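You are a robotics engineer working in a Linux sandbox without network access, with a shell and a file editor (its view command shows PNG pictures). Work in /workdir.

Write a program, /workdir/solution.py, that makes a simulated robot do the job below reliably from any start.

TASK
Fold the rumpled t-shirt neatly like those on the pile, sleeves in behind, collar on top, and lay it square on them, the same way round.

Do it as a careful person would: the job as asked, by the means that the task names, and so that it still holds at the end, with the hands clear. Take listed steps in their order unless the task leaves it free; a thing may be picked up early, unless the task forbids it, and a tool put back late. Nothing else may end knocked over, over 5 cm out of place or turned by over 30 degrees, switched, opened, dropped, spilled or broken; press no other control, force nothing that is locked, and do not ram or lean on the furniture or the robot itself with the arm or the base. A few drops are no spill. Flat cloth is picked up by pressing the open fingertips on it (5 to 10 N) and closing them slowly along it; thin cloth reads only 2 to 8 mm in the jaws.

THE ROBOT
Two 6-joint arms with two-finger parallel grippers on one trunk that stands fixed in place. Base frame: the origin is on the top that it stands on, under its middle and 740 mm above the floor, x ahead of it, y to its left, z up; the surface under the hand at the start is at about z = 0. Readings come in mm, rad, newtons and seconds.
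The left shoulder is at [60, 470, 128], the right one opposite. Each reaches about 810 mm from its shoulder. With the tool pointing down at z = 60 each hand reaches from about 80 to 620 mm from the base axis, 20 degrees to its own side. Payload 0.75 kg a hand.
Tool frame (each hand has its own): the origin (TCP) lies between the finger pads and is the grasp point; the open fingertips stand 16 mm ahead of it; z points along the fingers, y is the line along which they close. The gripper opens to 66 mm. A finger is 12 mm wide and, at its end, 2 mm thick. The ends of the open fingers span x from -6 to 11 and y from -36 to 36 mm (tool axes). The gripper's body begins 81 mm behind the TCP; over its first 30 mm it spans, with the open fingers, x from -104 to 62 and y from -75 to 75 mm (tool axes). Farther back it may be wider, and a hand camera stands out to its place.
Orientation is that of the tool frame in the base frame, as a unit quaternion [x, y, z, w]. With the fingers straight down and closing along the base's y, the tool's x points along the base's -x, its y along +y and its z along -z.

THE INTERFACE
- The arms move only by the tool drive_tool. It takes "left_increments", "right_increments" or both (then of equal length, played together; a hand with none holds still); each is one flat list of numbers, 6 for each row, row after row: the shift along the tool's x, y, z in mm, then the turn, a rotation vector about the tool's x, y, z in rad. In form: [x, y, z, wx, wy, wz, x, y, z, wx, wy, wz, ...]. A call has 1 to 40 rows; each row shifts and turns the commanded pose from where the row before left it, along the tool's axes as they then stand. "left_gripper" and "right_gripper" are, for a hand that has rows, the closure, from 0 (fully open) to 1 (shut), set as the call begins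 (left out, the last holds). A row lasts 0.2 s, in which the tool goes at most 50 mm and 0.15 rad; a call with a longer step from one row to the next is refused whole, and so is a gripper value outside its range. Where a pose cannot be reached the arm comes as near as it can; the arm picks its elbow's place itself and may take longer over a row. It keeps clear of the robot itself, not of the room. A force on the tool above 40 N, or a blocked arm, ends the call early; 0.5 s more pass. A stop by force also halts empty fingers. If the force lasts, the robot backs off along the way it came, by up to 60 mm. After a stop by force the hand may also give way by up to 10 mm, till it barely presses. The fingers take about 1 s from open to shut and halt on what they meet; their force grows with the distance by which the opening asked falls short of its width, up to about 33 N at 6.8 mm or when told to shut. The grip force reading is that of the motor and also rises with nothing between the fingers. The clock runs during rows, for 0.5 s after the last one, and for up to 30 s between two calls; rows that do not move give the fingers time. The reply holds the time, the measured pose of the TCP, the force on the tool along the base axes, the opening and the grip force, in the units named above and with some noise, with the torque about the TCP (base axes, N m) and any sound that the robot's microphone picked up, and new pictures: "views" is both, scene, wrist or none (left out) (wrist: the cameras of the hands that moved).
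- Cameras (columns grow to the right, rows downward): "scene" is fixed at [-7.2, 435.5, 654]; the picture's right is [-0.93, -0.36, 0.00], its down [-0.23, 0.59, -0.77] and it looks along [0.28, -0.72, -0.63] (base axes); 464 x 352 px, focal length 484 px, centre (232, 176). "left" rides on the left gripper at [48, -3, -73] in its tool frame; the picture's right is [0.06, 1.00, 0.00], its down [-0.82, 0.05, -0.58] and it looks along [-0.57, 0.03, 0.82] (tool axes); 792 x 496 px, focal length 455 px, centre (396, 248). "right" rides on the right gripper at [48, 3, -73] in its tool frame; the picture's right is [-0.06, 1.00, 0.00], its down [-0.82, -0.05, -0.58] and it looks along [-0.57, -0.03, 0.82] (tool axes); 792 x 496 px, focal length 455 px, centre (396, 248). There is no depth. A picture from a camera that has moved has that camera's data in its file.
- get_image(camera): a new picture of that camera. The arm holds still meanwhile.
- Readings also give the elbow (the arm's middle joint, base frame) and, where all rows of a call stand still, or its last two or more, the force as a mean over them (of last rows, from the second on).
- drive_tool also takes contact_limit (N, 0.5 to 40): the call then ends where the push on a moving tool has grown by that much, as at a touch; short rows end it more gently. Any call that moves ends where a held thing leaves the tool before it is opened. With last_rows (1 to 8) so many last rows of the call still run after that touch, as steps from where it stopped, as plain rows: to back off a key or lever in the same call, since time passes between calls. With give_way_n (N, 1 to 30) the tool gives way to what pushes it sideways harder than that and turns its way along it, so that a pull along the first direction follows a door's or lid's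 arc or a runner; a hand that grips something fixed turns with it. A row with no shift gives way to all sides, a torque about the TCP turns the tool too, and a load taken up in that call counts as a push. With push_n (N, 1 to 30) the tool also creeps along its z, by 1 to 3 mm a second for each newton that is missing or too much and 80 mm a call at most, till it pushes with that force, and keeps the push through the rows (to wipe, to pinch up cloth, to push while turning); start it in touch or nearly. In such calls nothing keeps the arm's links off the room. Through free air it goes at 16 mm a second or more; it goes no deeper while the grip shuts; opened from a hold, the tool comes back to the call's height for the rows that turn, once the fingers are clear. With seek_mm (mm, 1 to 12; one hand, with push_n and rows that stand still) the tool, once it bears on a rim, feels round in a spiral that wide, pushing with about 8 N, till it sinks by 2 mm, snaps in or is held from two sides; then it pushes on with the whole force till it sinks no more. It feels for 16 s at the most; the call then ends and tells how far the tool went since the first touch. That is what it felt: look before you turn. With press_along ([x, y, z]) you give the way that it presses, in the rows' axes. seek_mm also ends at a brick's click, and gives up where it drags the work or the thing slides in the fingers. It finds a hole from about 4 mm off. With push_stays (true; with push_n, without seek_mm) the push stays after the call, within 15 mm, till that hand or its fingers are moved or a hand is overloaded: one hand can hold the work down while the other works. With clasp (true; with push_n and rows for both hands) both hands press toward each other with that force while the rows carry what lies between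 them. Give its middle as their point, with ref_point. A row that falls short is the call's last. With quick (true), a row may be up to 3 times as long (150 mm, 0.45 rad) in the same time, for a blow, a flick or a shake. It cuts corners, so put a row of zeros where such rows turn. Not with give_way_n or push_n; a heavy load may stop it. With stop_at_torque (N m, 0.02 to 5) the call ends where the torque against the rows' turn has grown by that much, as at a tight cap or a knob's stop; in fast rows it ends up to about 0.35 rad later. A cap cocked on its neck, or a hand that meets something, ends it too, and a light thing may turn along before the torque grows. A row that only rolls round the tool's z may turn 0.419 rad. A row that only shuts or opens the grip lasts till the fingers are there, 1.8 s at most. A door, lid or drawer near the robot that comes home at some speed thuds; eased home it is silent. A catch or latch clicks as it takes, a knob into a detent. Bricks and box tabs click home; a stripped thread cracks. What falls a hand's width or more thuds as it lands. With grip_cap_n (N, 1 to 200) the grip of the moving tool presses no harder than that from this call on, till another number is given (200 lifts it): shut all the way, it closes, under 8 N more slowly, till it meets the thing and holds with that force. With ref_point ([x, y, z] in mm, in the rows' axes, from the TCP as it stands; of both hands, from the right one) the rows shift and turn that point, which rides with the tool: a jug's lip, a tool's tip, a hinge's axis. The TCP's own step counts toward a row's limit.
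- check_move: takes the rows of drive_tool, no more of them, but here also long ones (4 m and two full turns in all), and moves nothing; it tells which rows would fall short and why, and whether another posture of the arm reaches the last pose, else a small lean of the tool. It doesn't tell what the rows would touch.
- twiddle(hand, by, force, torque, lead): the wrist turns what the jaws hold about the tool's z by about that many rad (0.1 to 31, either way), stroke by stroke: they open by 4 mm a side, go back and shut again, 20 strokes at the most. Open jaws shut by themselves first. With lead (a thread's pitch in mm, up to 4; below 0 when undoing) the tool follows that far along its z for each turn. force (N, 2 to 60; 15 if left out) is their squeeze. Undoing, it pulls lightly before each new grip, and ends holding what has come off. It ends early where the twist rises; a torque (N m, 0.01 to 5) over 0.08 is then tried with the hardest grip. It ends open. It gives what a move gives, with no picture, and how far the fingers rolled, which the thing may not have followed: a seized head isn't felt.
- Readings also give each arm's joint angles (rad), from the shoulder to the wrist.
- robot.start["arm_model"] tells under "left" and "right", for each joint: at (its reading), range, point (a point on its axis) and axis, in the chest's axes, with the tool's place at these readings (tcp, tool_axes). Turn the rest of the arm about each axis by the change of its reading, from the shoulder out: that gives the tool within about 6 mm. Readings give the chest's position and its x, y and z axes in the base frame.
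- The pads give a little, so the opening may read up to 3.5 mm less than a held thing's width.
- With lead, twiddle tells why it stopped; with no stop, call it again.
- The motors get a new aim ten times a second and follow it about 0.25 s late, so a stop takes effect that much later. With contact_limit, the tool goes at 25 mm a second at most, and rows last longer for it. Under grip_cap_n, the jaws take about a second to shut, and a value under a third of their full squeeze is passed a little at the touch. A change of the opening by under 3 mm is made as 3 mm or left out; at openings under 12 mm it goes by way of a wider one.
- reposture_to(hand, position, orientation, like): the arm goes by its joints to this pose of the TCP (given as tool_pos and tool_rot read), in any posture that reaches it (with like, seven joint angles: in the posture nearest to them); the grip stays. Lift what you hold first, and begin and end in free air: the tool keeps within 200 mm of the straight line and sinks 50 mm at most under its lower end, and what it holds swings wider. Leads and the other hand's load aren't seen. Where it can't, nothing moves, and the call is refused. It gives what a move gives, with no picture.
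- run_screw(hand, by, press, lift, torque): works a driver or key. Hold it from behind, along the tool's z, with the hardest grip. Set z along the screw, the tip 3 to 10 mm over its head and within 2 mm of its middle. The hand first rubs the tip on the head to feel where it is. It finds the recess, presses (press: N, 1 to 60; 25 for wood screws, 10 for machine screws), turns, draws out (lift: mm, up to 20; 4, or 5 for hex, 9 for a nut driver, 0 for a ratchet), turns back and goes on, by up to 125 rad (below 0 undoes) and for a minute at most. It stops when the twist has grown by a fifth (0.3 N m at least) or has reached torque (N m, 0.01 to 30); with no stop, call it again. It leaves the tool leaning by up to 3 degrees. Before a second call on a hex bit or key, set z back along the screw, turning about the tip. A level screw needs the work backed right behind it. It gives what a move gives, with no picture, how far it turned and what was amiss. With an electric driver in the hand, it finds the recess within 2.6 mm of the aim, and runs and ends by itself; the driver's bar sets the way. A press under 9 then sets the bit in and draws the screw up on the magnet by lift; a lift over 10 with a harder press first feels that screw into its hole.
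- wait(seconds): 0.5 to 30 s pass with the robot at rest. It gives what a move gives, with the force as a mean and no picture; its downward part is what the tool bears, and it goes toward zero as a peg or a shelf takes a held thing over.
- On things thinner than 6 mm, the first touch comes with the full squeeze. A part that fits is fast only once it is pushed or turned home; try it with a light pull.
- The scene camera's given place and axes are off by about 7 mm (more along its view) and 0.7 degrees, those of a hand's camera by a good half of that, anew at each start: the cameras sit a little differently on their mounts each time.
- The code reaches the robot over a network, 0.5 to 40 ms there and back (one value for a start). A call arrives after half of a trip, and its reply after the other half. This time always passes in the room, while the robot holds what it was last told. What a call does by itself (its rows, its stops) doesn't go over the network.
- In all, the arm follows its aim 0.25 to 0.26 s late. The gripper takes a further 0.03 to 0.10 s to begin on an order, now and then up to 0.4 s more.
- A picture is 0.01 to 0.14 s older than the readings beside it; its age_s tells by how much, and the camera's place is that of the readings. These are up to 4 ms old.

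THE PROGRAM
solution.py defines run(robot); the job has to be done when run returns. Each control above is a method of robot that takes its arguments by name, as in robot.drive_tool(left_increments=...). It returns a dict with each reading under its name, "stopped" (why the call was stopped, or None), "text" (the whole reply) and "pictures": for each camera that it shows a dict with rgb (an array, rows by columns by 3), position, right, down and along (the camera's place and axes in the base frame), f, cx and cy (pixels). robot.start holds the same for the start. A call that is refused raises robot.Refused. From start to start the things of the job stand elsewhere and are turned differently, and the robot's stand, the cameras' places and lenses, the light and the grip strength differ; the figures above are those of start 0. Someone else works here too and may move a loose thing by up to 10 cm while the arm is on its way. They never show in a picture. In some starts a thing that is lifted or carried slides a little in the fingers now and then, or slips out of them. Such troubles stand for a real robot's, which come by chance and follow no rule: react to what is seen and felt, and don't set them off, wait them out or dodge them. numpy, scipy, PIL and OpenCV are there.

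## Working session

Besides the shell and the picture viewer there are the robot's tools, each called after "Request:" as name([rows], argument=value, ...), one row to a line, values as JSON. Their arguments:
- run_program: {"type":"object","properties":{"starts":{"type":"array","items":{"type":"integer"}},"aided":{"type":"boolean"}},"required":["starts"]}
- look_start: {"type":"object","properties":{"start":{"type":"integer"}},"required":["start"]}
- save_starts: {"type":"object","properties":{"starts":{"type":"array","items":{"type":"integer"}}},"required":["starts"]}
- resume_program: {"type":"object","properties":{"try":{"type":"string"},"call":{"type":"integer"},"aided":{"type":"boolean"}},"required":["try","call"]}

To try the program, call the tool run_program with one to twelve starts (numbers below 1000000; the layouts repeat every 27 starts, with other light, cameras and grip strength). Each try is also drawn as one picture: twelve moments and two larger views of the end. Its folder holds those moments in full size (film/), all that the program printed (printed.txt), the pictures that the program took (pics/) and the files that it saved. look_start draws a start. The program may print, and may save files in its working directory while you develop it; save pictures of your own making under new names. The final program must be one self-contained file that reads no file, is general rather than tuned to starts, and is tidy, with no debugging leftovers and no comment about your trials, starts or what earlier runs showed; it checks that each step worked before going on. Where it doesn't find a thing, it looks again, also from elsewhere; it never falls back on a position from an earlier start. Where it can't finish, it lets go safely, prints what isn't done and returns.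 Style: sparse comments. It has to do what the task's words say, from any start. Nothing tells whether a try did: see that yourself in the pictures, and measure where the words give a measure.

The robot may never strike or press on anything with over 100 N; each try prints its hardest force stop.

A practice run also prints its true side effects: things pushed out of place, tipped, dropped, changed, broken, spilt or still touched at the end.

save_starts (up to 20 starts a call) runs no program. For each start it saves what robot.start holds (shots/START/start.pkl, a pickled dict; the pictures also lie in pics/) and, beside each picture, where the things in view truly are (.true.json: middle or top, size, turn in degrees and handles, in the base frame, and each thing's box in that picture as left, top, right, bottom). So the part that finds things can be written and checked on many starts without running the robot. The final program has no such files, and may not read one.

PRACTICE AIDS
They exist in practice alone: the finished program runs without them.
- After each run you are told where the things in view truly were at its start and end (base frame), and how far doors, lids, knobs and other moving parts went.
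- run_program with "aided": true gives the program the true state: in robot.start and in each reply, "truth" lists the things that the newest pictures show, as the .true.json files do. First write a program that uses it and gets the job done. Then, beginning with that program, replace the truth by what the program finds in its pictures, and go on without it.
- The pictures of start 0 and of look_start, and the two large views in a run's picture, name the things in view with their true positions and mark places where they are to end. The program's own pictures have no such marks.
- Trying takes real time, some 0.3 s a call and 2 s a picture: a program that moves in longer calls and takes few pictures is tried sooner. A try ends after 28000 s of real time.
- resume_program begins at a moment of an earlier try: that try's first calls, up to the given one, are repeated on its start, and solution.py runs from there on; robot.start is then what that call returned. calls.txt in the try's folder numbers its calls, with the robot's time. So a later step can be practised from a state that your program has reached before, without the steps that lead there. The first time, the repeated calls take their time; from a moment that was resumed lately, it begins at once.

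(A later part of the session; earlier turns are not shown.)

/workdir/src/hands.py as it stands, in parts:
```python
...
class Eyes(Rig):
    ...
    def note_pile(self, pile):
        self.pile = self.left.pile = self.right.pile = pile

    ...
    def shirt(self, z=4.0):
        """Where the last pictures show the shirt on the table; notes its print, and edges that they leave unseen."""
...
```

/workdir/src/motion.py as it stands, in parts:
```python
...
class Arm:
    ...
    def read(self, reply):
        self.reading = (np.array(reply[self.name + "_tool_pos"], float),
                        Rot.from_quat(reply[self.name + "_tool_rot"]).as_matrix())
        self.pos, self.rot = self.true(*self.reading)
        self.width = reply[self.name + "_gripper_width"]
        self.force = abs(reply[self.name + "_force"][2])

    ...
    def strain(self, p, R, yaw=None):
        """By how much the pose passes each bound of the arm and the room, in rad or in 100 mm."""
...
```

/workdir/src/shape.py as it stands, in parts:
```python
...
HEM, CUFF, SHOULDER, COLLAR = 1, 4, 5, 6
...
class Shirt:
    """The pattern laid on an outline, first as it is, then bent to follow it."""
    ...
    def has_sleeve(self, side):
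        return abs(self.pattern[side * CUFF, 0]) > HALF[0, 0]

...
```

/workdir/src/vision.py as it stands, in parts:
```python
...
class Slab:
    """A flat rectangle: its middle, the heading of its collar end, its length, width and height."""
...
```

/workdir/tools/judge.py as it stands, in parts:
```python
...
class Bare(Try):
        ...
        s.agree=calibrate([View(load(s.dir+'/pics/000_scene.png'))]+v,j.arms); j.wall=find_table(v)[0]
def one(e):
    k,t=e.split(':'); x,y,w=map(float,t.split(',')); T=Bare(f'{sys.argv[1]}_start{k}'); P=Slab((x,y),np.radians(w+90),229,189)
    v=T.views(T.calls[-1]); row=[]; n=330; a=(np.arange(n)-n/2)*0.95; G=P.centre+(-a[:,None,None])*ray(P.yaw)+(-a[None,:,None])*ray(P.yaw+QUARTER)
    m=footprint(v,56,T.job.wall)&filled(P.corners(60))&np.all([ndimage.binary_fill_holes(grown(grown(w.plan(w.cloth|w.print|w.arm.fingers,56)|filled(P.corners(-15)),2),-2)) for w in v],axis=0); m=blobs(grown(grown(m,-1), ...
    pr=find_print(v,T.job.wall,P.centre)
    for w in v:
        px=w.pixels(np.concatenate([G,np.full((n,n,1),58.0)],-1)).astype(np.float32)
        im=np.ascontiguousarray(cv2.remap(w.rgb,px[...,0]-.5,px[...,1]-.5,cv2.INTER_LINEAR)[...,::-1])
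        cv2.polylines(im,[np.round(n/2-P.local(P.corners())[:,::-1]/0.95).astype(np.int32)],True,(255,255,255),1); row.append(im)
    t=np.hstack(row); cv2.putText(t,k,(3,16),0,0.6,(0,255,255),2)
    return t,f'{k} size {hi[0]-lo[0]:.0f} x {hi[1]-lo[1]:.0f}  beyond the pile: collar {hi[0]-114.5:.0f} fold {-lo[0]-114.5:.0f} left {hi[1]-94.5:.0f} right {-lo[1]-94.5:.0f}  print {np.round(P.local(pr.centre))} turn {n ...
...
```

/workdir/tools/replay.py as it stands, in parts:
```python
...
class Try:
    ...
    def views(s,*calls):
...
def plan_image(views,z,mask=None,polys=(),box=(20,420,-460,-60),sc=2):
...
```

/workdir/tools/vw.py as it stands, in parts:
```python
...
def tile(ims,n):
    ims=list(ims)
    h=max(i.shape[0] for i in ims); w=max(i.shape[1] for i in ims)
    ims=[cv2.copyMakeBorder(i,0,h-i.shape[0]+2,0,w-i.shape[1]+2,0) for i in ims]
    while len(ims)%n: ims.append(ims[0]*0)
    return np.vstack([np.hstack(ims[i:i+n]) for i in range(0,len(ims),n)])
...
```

View /workdir/view/a.png

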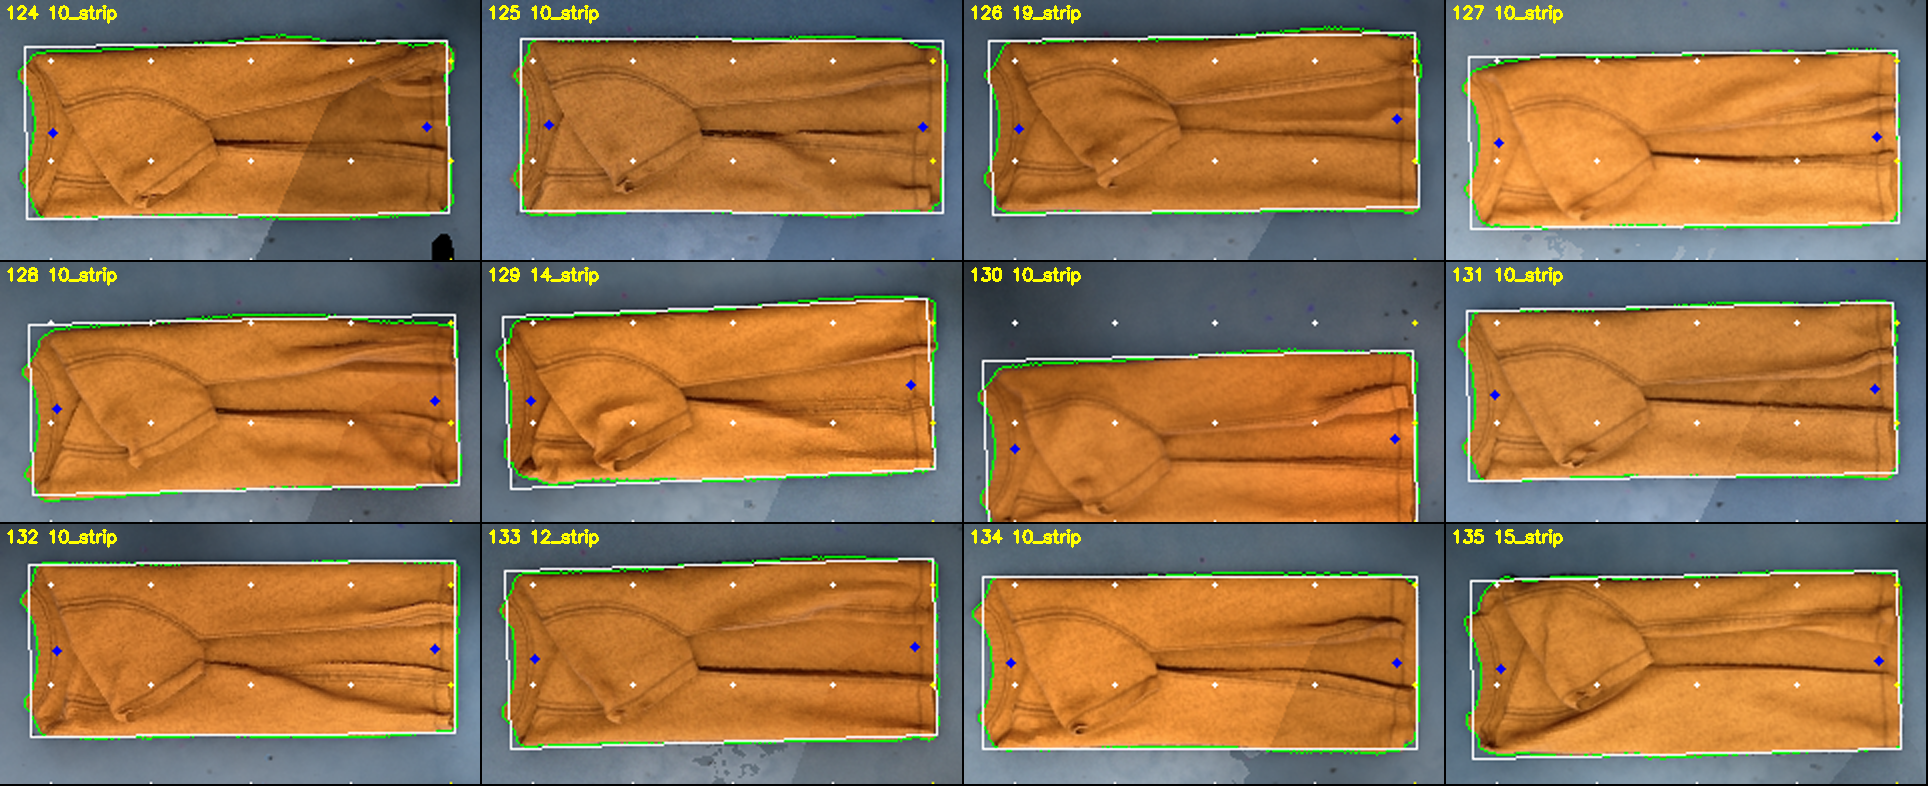

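```bash
cd /workdir && cat > tools/story.py <<'EOF'
"""story.py RUN start:x,y,yaw : plan of every look of an unlogged try"""
src=open('/workdir/tools/judge.py').read(); exec(src[:src.index('def one(')])
tiles=[]
for e in sys.argv[2].split():
    k,t=e.split(':'); x,y,w=map(float,t.split(',')); T=Bare(f'{sys.argv[1]}_start{k}'); j=T.job
    j.note_pile(Slab((x,y),np.radians(w+90),220,180,37)); j.left_end,j.right_end=650,-530
    for c in T.calls[5:]:
        j.views=T.views(c); m=j.shirt(); txt=f'{k} {c}'
        if m is not None and m.sum()*4>0.6*140000:
            s=Shirt(m); txt+=f' c{s.cover:.2f} m{s.misfit:.1f} l{s.length:.0f} s{s.strain[[COLLAR,-COLLAR,SHOULDER,HEM]].max():.0f} {int(s.has_sleeve(1))}{int(s.has_sleeve(-1))}'
        im=plan_image(j.views,4,m,[],(60,640,-100,560),0.85); cv2.putText(im,txt,(3,14),0,0.45,(0,255,255),1); tiles.append(im)
cv2.imwrite('/workdir/view/a.png',tile(tiles,7))
EOF
python3 tools/story.py 043 "138:217,-230,-111 146:295,-305,-80"
```

```text
(no output)
```

View /workdir/view/a.png

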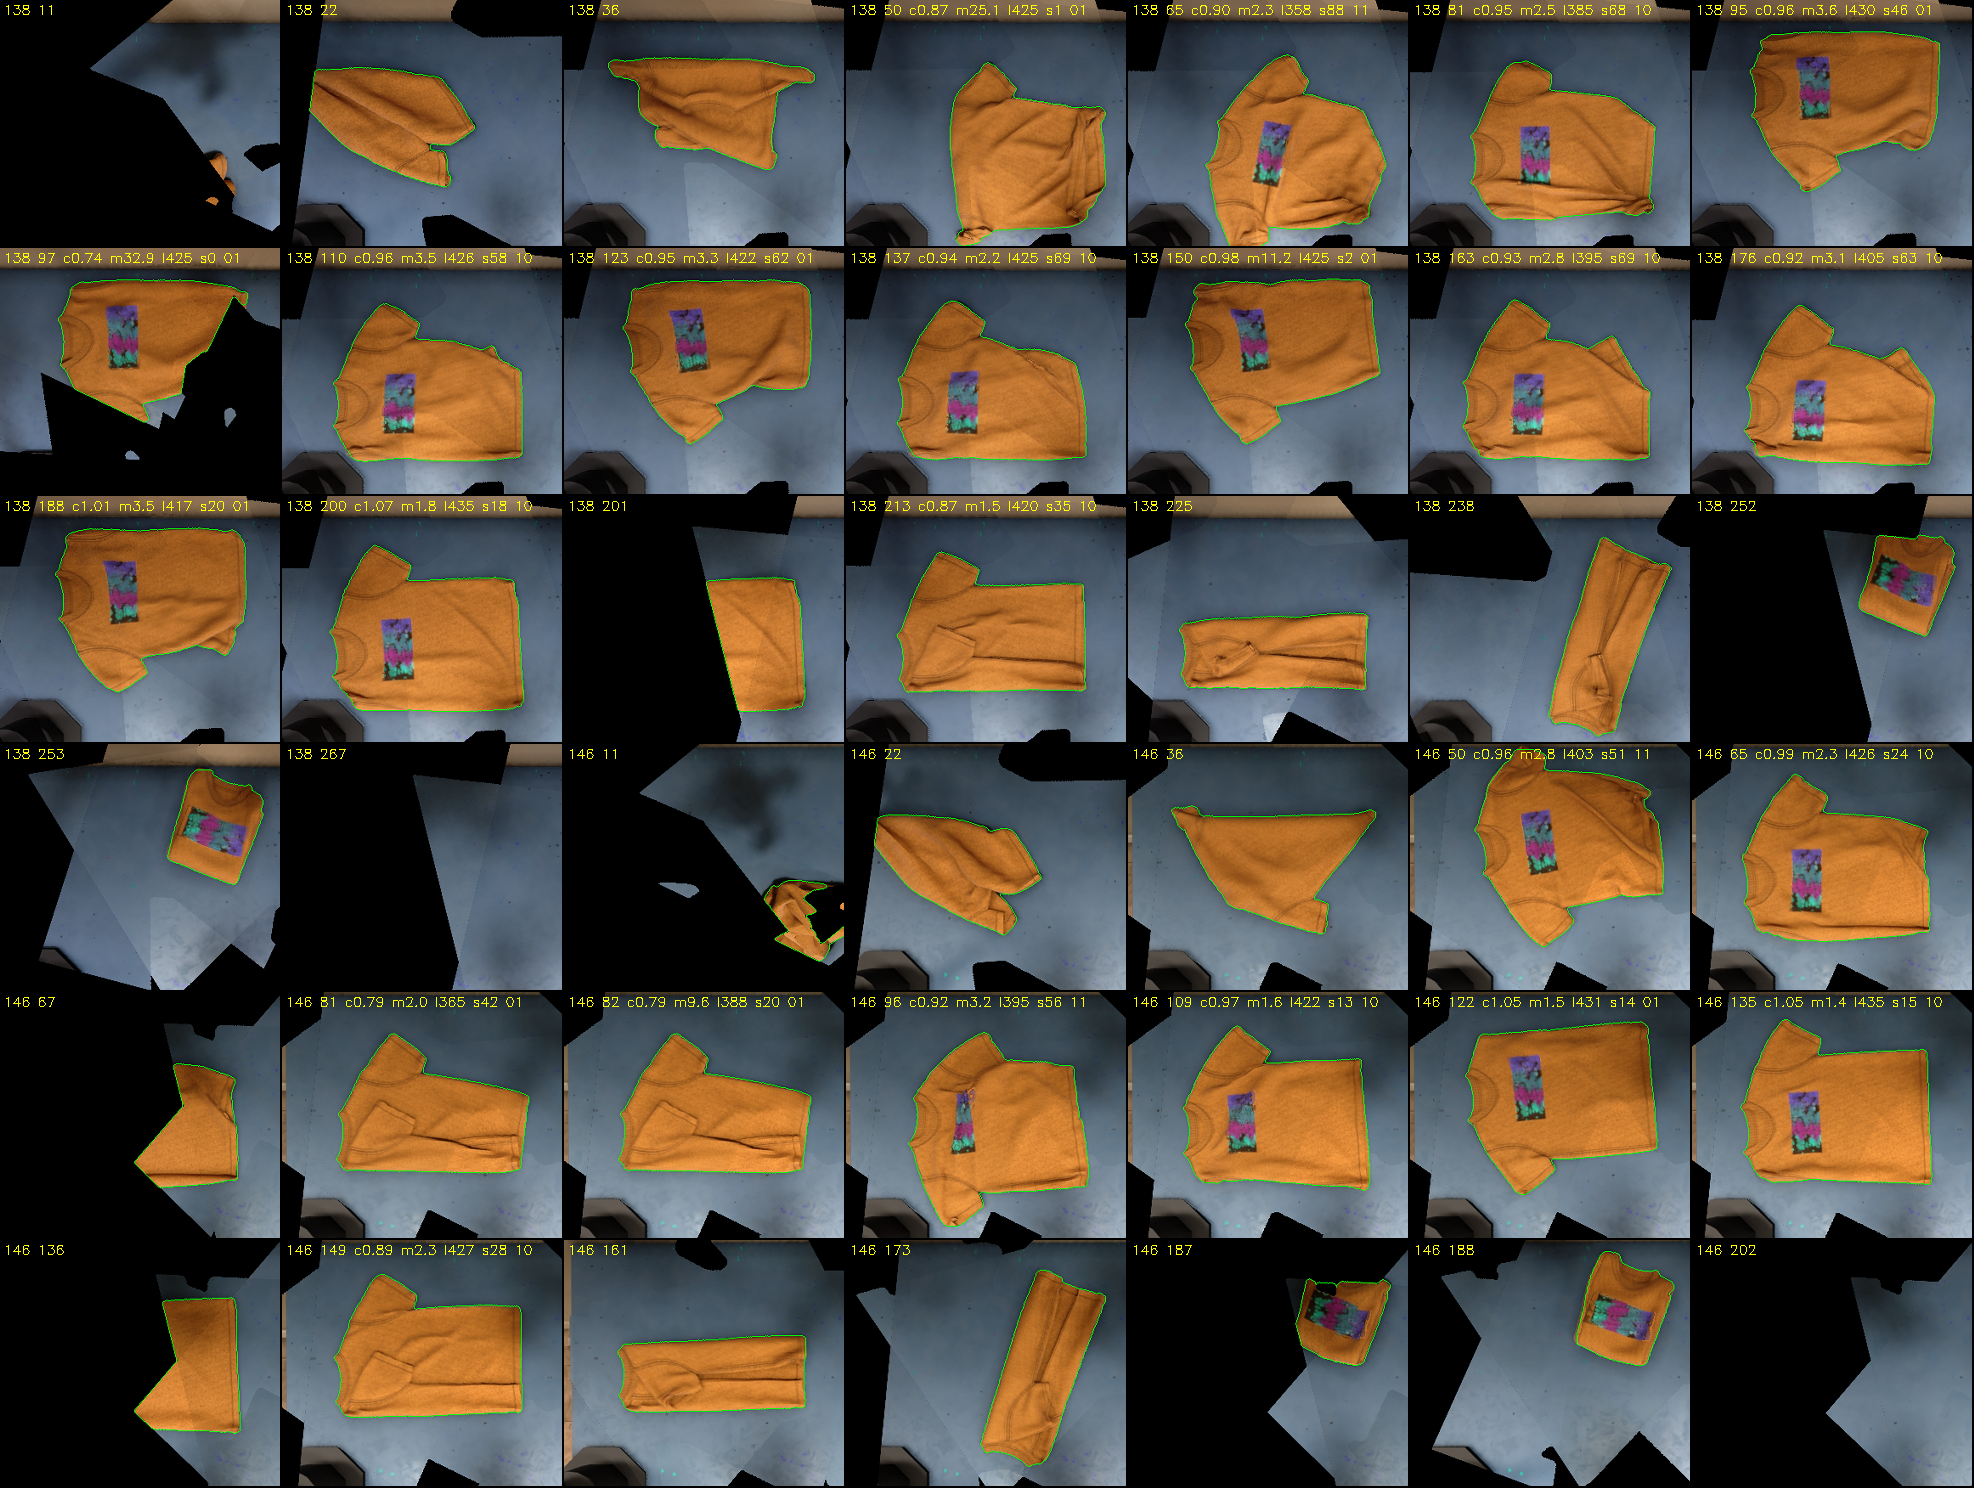

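```bash
cd /workdir && cmp solution.py final_043.py && echo same && wc -l solution.py && sed -n 1,330p solution.py
```

```text
same
1387 solution.py
"""Folds a rumpled t-shirt and lays it on the pile. Lengths are in mm, angles in rad."""
import contextlib
import copy
import functools
import itertools
import math
import re

import cv2
import numpy as np
from scipy import ndimage, optimize
from scipy.spatial.transform import Rotation as Rot

UP = np.array([0.0, 0.0, 1.0])
TIP = 16.0
QUARTER = math.pi / 2
# The hand as balls in the tool's frame: x, y, z and radius.
HAND = np.array([(0, 0, 0, 14), (0, 15, -42, 18), (0, -15, -42, 18), (0, 55, -95, 26), (0, -55, -95, 26),
                 (0, 0, -100, 30), (0, 0, -150, 38), (0, 0, -200, 45), (50, 0, -78, 16), (-55, 0, -105, 18),
                 (-96, 0, -112, 28)], float)
# The forearm as balls: share of the way from the wrist to the elbow, and radius.
FOREARM = np.array([(0.2, 42), (0.4, 38), (0.6, 38), (0.8, 38)])
RADII = np.r_[HAND[:, 3], FOREARM[:, 1]]


class Trouble(Exception):
    pass


def expect(condition, trouble):
    if not condition:
        raise Trouble(trouble)


def unit(v):
    v = np.asarray(v, float)
    return v / (np.linalg.norm(v) + 1e-12)


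def wrap(a):
    return (a + math.pi) % (2 * math.pi) - math.pi


def heading(v):
    return math.atan2(v[1], v[0])


def ray(a):
    return np.array([math.cos(a), math.sin(a)])


def at(xy, z):
    return np.array([xy[0], xy[1], z], float)


def rz(a):
    c, s = math.cos(a), math.sin(a)
    return np.array([[c, -s, 0], [s, c, 0], [0, 0, 1.0]])


def ry(a):
    c, s = math.cos(a), math.sin(a)
    return np.array([[c, 0, s], [0, 1.0, 0], [-s, 0, c]])


def tilt(lean, toward):
    """The turn that makes downward fingers point toward a heading."""
    return rz(toward) @ ry(-lean) @ rz(-toward)


def tool_axes(yaw, lean=0.0, toward=0.0):
    """Fingers down, closing across the heading yaw, then leant."""
    return rz(toward) @ ry(-lean) @ rz(yaw - toward) * (-1, 1, -1)


def pose_of(mark):
    """A mark holds the fingertips' place, the hand's yaw, and its lean as a vector in the table's plane."""
    R = tool_axes(mark[3], math.hypot(mark[4], mark[5]), heading(mark[4:]))
    return mark[:3] - TIP * R[:, 2], R


def mark(xy, z, yaw=0.0, lean=(0.0, 0.0)):
    return np.array([xy[0], xy[1], z, yaw, *lean], float)


class Arm:
    """One arm. Its poses are true ones: the joints' errors are taken off on the way to the motors."""

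    BEND = 0.196
    SWING = 1.3

    def __init__(self, name, start):
        model = start["arm_model"][name]
        points = np.array(model["point"], float)
        self.name = name
        self.side = 1.0 if points[1, 1] > 0 else -1.0
        self.shoulder = points[1] + np.array(start["chest position"], float)
        self.upper = np.linalg.norm(points[3] - points[1])
        self.fore = np.linalg.norm(points[5] - points[3])
        self.hand = np.linalg.norm(np.array(model["tcp"]) - points[5])
        self.limits = np.array(model["range"], float)[[0, 1, 3, 4, 5, 6]]
        self.error = np.zeros(12)
        self.view = self.fingers = self.blind = None
        self.wall, self.pile = 1e3, None
        self.read(start)
        self.sync()

    def read(self, reply):
        self.reading = (np.array(reply[self.name + "_tool_pos"], float),
                        Rot.from_quat(reply[self.name + "_tool_rot"]).as_matrix())
        self.pos, self.rot = self.true(*self.reading)
        self.width = reply[self.name + "_gripper_width"]
        self.force = abs(reply[self.name + "_force"][2])

    def sync(self):
        self.p, self.R, self.adrift = self.pos.copy(), self.rot.copy(), True

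    def correct(self, error):
        sent = self.motor(self.p, self.R)
        self.error = np.array(error)
        self.p, self.R = self.true(*sent)
        self.pos, self.rot = self.true(*self.reading)

    def true(self, p, R):
        return self.pose(self.joints(p, R) + self.error[:6])

    def motor(self, p, R):
        return self.pose(self.joints(p, R) - self.error[:6])

    def tips(self):
        return self.pos + TIP * self.rot[:, 2]

    def loaded(self):
        return 0.6 < self.width < 20

    def bearing(self, p):
        return heading(np.asarray(p)[:2] - self.shoulder[:2])

    def joints(self, p, R):
        w = p - self.hand * R[:, 2] - self.shoulder
        a, b = self.upper, self.fore
        d = np.clip(np.linalg.norm(w), 50, a + b - 1e-3)
        first = math.atan2(math.hypot(w[0], w[1]), w[2]) - math.acos((a * a + d * d - b * b) / (2 * a * d))
        elbow = math.pi - math.acos((a * a + b * b - d * d) / (2 * a * b))
        M = (rz(heading(w)) @ ry(first + elbow)).T @ R
        return np.array([heading(w), first - self.BEND, elbow + self.BEND, math.atan2(M[1, 2], M[0, 2]),
                         math.acos(np.clip(M[2, 2], -1, 1)), math.atan2(M[2, 1], -M[2, 0])])

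    def pose(self, q):
        first, pitch = q[1] + self.BEND, q[1] + q[2]
        R = rz(q[0]) @ ry(pitch) @ rz(q[3]) @ ry(q[4]) @ rz(q[5])
        w = rz(q[0]) @ (self.upper * ry(first)[:, 2] + self.fore * ry(pitch)[:, 2])
        return self.shoulder + w + self.hand * R[:, 2], R

    def balls(self, p, R):
        q, wrist = self.joints(p, R), p - self.hand * R[:, 2]
        elbow = self.shoulder + self.upper * rz(q[0]) @ ry(q[1] + self.BEND)[:, 2]
        return np.vstack([p + HAND[:, :3] @ R.T, wrist + FOREARM[:, :1] * (elbow - wrist)])

    def strain(self, p, R, yaw=None):
        """By how much the pose passes each bound of the arm and the room, in rad or in 100 mm."""
        q = self.joints(p, R) - self.error[:6]
        if yaw is not None:
            q[5] = q[0] - yaw + wrap(q[5] - q[0] + yaw)
        balls, size = p + HAND[:, :3] @ R.T, HAND[:, 3]
        low = balls[:, 2] - size
        floor = self.pile.top * np.clip(1 - self.pile.outside(balls[:, :2]) / 40, 0, 1) if self.pile else 0.0
        off = np.linalg.norm(balls[:, :2] - self.shoulder[:2], axis=1)
        column = np.hypot(off, np.maximum(balls[:, 2] - 140, 0)) - size
        foot = np.hypot(np.maximum(off - 70, 0), np.maximum(balls[:, 2] - 49, 0)) - 0.7 * size
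        wrist = p - self.hand * R[:, 2] - self.shoulder
        room = [np.linalg.norm(wrist) - (self.upper + self.fore - 16), 75 - np.linalg.norm(wrist[:2]),
                (balls[:, 0] + size).max() - (self.wall - 14), (floor + 6 - low)[1:].max(),
                62 - column.min(), 74 - foot.min(), (42 + size - np.linalg.norm(balls[:, :2], axis=1)).max()]
        return np.maximum(np.r_[np.array(room) / 100, self.limits[:, 0] + 0.1 - q, q - self.limits[:, 1] + 0.1,
                                0.3 - q[4], abs(q[3]) - 1.4, 4 * (abs(q[0]) - self.SWING)], 0)

    def reaches(self, p, R):
        return self.strain(np.asarray(p, float), R).max() < 0.03

    def mark(self):
        z, bearing = self.R[:, 2], self.bearing(self.p)
        lean = math.acos(np.clip(-z[2], -1, 1))
        yaw = heading(-(tilt(-lean, heading(z)) @ self.R)[:, 0])
        roll = bearing - self.joints(self.p, self.R)[5]
        return np.r_[self.p + TIP * z, roll + wrap(yaw - roll), lean * unit(z[:2])]

    def swing(self, start, end):
        """Poses along a straight line in the joints."""
        q0, q1 = self.joints(*start), self.joints(*end)
        return [self.pose(q0 + (q1 - q0) * share) for share in np.linspace(0, 1, 13)]


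def gap(poses):
    """The free room between the two arms, given the pose of each."""
    a, b = (arm.balls(*pose[:2]) for arm, pose in poses.items())
    return (np.linalg.norm(a[:, None] - b, axis=2) - RADII[:, None] - RADII).min()


def hides(balls, eye, points):
    """Which points an arm's balls hide from the eye."""
    rays = points - eye
    rays /= np.linalg.norm(rays, axis=1, keepdims=True)
    ahead = np.maximum(rays @ (balls - eye).T, 0)
    return (((balls - eye) ** 2).sum(1) - ahead ** 2 < (RADII + 15) ** 2).any(1)


def settle(wanted, before=None, level=False, strict=True):
    """The marks nearest to the wanted ones that the arms can hold together, and what the changes cost.

    Only yaw and lean are changed. With level, the slant of the line between a hand's fingertips is kept."""
    arms = list(wanted)

    def marks(x):
        return {arm: wanted[arm] + np.r_[0, 0, 0, change] for arm, change in zip(arms, x.reshape(-1, 3))}

    def faults(x):
        poses = {arm: (*pose_of(m), m[3]) for arm, m in marks(x).items()}
        near = [max(0.0, 14 - gap(poses)) / 100] if len(arms) > 1 else []
        return np.concatenate([arm.strain(*pose) for arm, pose in poses.items()] + [near])

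    def misfit(x, weight):
        slant = [4.0 * level * (m[4:] @ ray(m[3] + QUARTER) - wanted[arm][4:] @ ray(wanted[arm][3] + QUARTER))
                 for arm, m in marks(x).items()]
        return np.r_[x * np.tile((1.0 + level, 1, 1), len(arms)), slant, 0.5 * (x - start), weight * faults(x)]

    x = start = np.zeros(3 * len(arms)) if before is None else before
    for weight in (15, 40, 100):
        fit = optimize.least_squares(misfit, x + 0.01, method="lm", ftol=3e-3, xtol=3e-3, max_nfev=20 * len(x),
                                     args=(weight,))
        x = fit.x
        if faults(x).max() < 0.025 or not strict:
            return marks(x), x, fit.cost
    raise Trouble(" and ".join(f"the {arm.name} hand cannot get to {np.round(wanted[arm][:3])}" for arm in arms))


def resample(path, shares):
    """Poses at the given (fractional) indices of a list of poses."""
    out = []
    for s in shares:
        i = min(int(s), len(path) - 2)
        (p0, R0), (p1, R1) = path[i], path[i + 1]
        turn = Rot.from_matrix(R0.T @ R1).as_rotvec()
        out.append((p0 + (p1 - p0) * (s - i), R0 @ Rot.from_rotvec(turn * (s - i)).as_matrix()))
    return out


def rows_of(path):
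    rows = []
    for (p0, R0), (p1, R1) in zip(path, path[1:]):
        rows += [*(R0.T @ (p1 - p0)), *Rot.from_matrix(R0.T @ R1).as_rotvec()]
    return [round(float(v), 5) for v in rows]


class Rig:
    def __init__(self, robot):
        self.robot = robot
        self.arms = self.left, self.right = Arm("left", robot.start), Arm("right", robot.start)
        self.last = robot.start

    def take(self, reply):
        self.last = reply
        for arm in self.arms:
            arm.read(reply)
        return reply

    def move(self, paths, step=40.0, turn=0.135, rest=0, **options):
        """Leads each arm through its poses; all arms start and end together. True if it got there."""
        paths = {arm: [(arm.p, arm.R)] + [(np.asarray(p, float), R) for p, R in way] for arm, way in paths.items()}
        n = max(len(way) for way in paths.values()) - 1
        even = {arm: resample(way, np.linspace(0, len(way) - 1, n + 1)) for arm, way in paths.items()}
        cost = np.zeros(n)
        for way in even.values():
            for i, ((p0, R0), (p1, R1)) in enumerate(zip(way, way[1:])):
                angle = Rot.from_matrix(R0.T @ R1).magnitude()
                cost[i] = max(cost[i], np.linalg.norm(p1 - p0) / step, angle / turn, 1e-6)
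        clock = np.concatenate([[0], np.cumsum(cost)])
        shares = np.interp(np.linspace(0, clock[-1], int(math.ceil(clock[-1])) + 1), clock, np.arange(n + 1))
        return self.play({arm: resample(way, shares) + [way[-1]] * rest for arm, way in even.items()}, **options)

    def play(self, paths, grip=None, **options):
        """Plays paths of one pose a row; the first pose of each is where the arm was last sent."""
        count = len(next(iter(paths.values()))) - 1
        for first in range(0, count, 40):
            call = dict(options)
            for arm, way in paths.items():
                call[arm.name + "_increments"] = rows_of([arm.motor(*pose) for pose in way[first:first + 41]])
                if grip is not None:
                    call[arm.name + "_gripper"] = grip
            reply = self.take(self.robot.drive_tool(**call))
            short = {key.split()[0]: int(re.search(r"\d+", str(text))[0])
                     for key, text in reply.items() if "out of reach" in key}
            for arm, way in paths.items():
                arm.p, arm.R = way[min(first + min(short.values(), default=40), count)]
                if reply["stopped"] or arm.name in short or (short and np.linalg.norm(arm.p - arm.pos) > 25):
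                    arm.sync()
                elif "push_n" in options:
                    # A push leaves the command a little beyond what the fingers touch.
                    arm.p, arm.adrift = arm.p + ((arm.pos - arm.p) @ arm.R[:, 2] + 5) * arm.R[:, 2], True
            if short or reply["stopped"]:
                return False
        return True

    def hold(self, arms, rows=1, **options):
        return self.play({arm: [(arm.p, arm.R)] * (rows + 1) for arm in arms}, **options)

    def anchor(self, arm):
        """Gives the arm its pose outright, since a stop or a push leaves its command in doubt."""
        p, R = arm.motor(arm.p, arm.R)
        with contextlib.suppress(self.robot.Refused):
            self.take(self.robot.reposture_to(hand=arm.name, position=p.round(1).tolist(),
                                              orientation=Rot.from_matrix(R).as_quat().round(5).tolist(),
                                              like=list(self.last[arm.name + "_joint angles"])))
            arm.adrift = False


CELL = 2.0
ORIGIN = np.array([-40.0, -560.0])
SHAPE = (345, 610)
GRID = np.stack(np.meshgrid(*[ORIGIN[k] + CELL * np.arange(SHAPE[k]) for k in (0, 1)], indexing="ij"), -1)


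def disc(radius):
    return cv2.getStructuringElement(cv2.MORPH_ELLIPSE, (2 * int(radius) + 1,) * 2)


def grown(mask, radius):
    change = cv2.dilate if radius > 0 else cv2.erode
    return change(mask.astype(np.uint8), disc(abs(radius))) > 0
```

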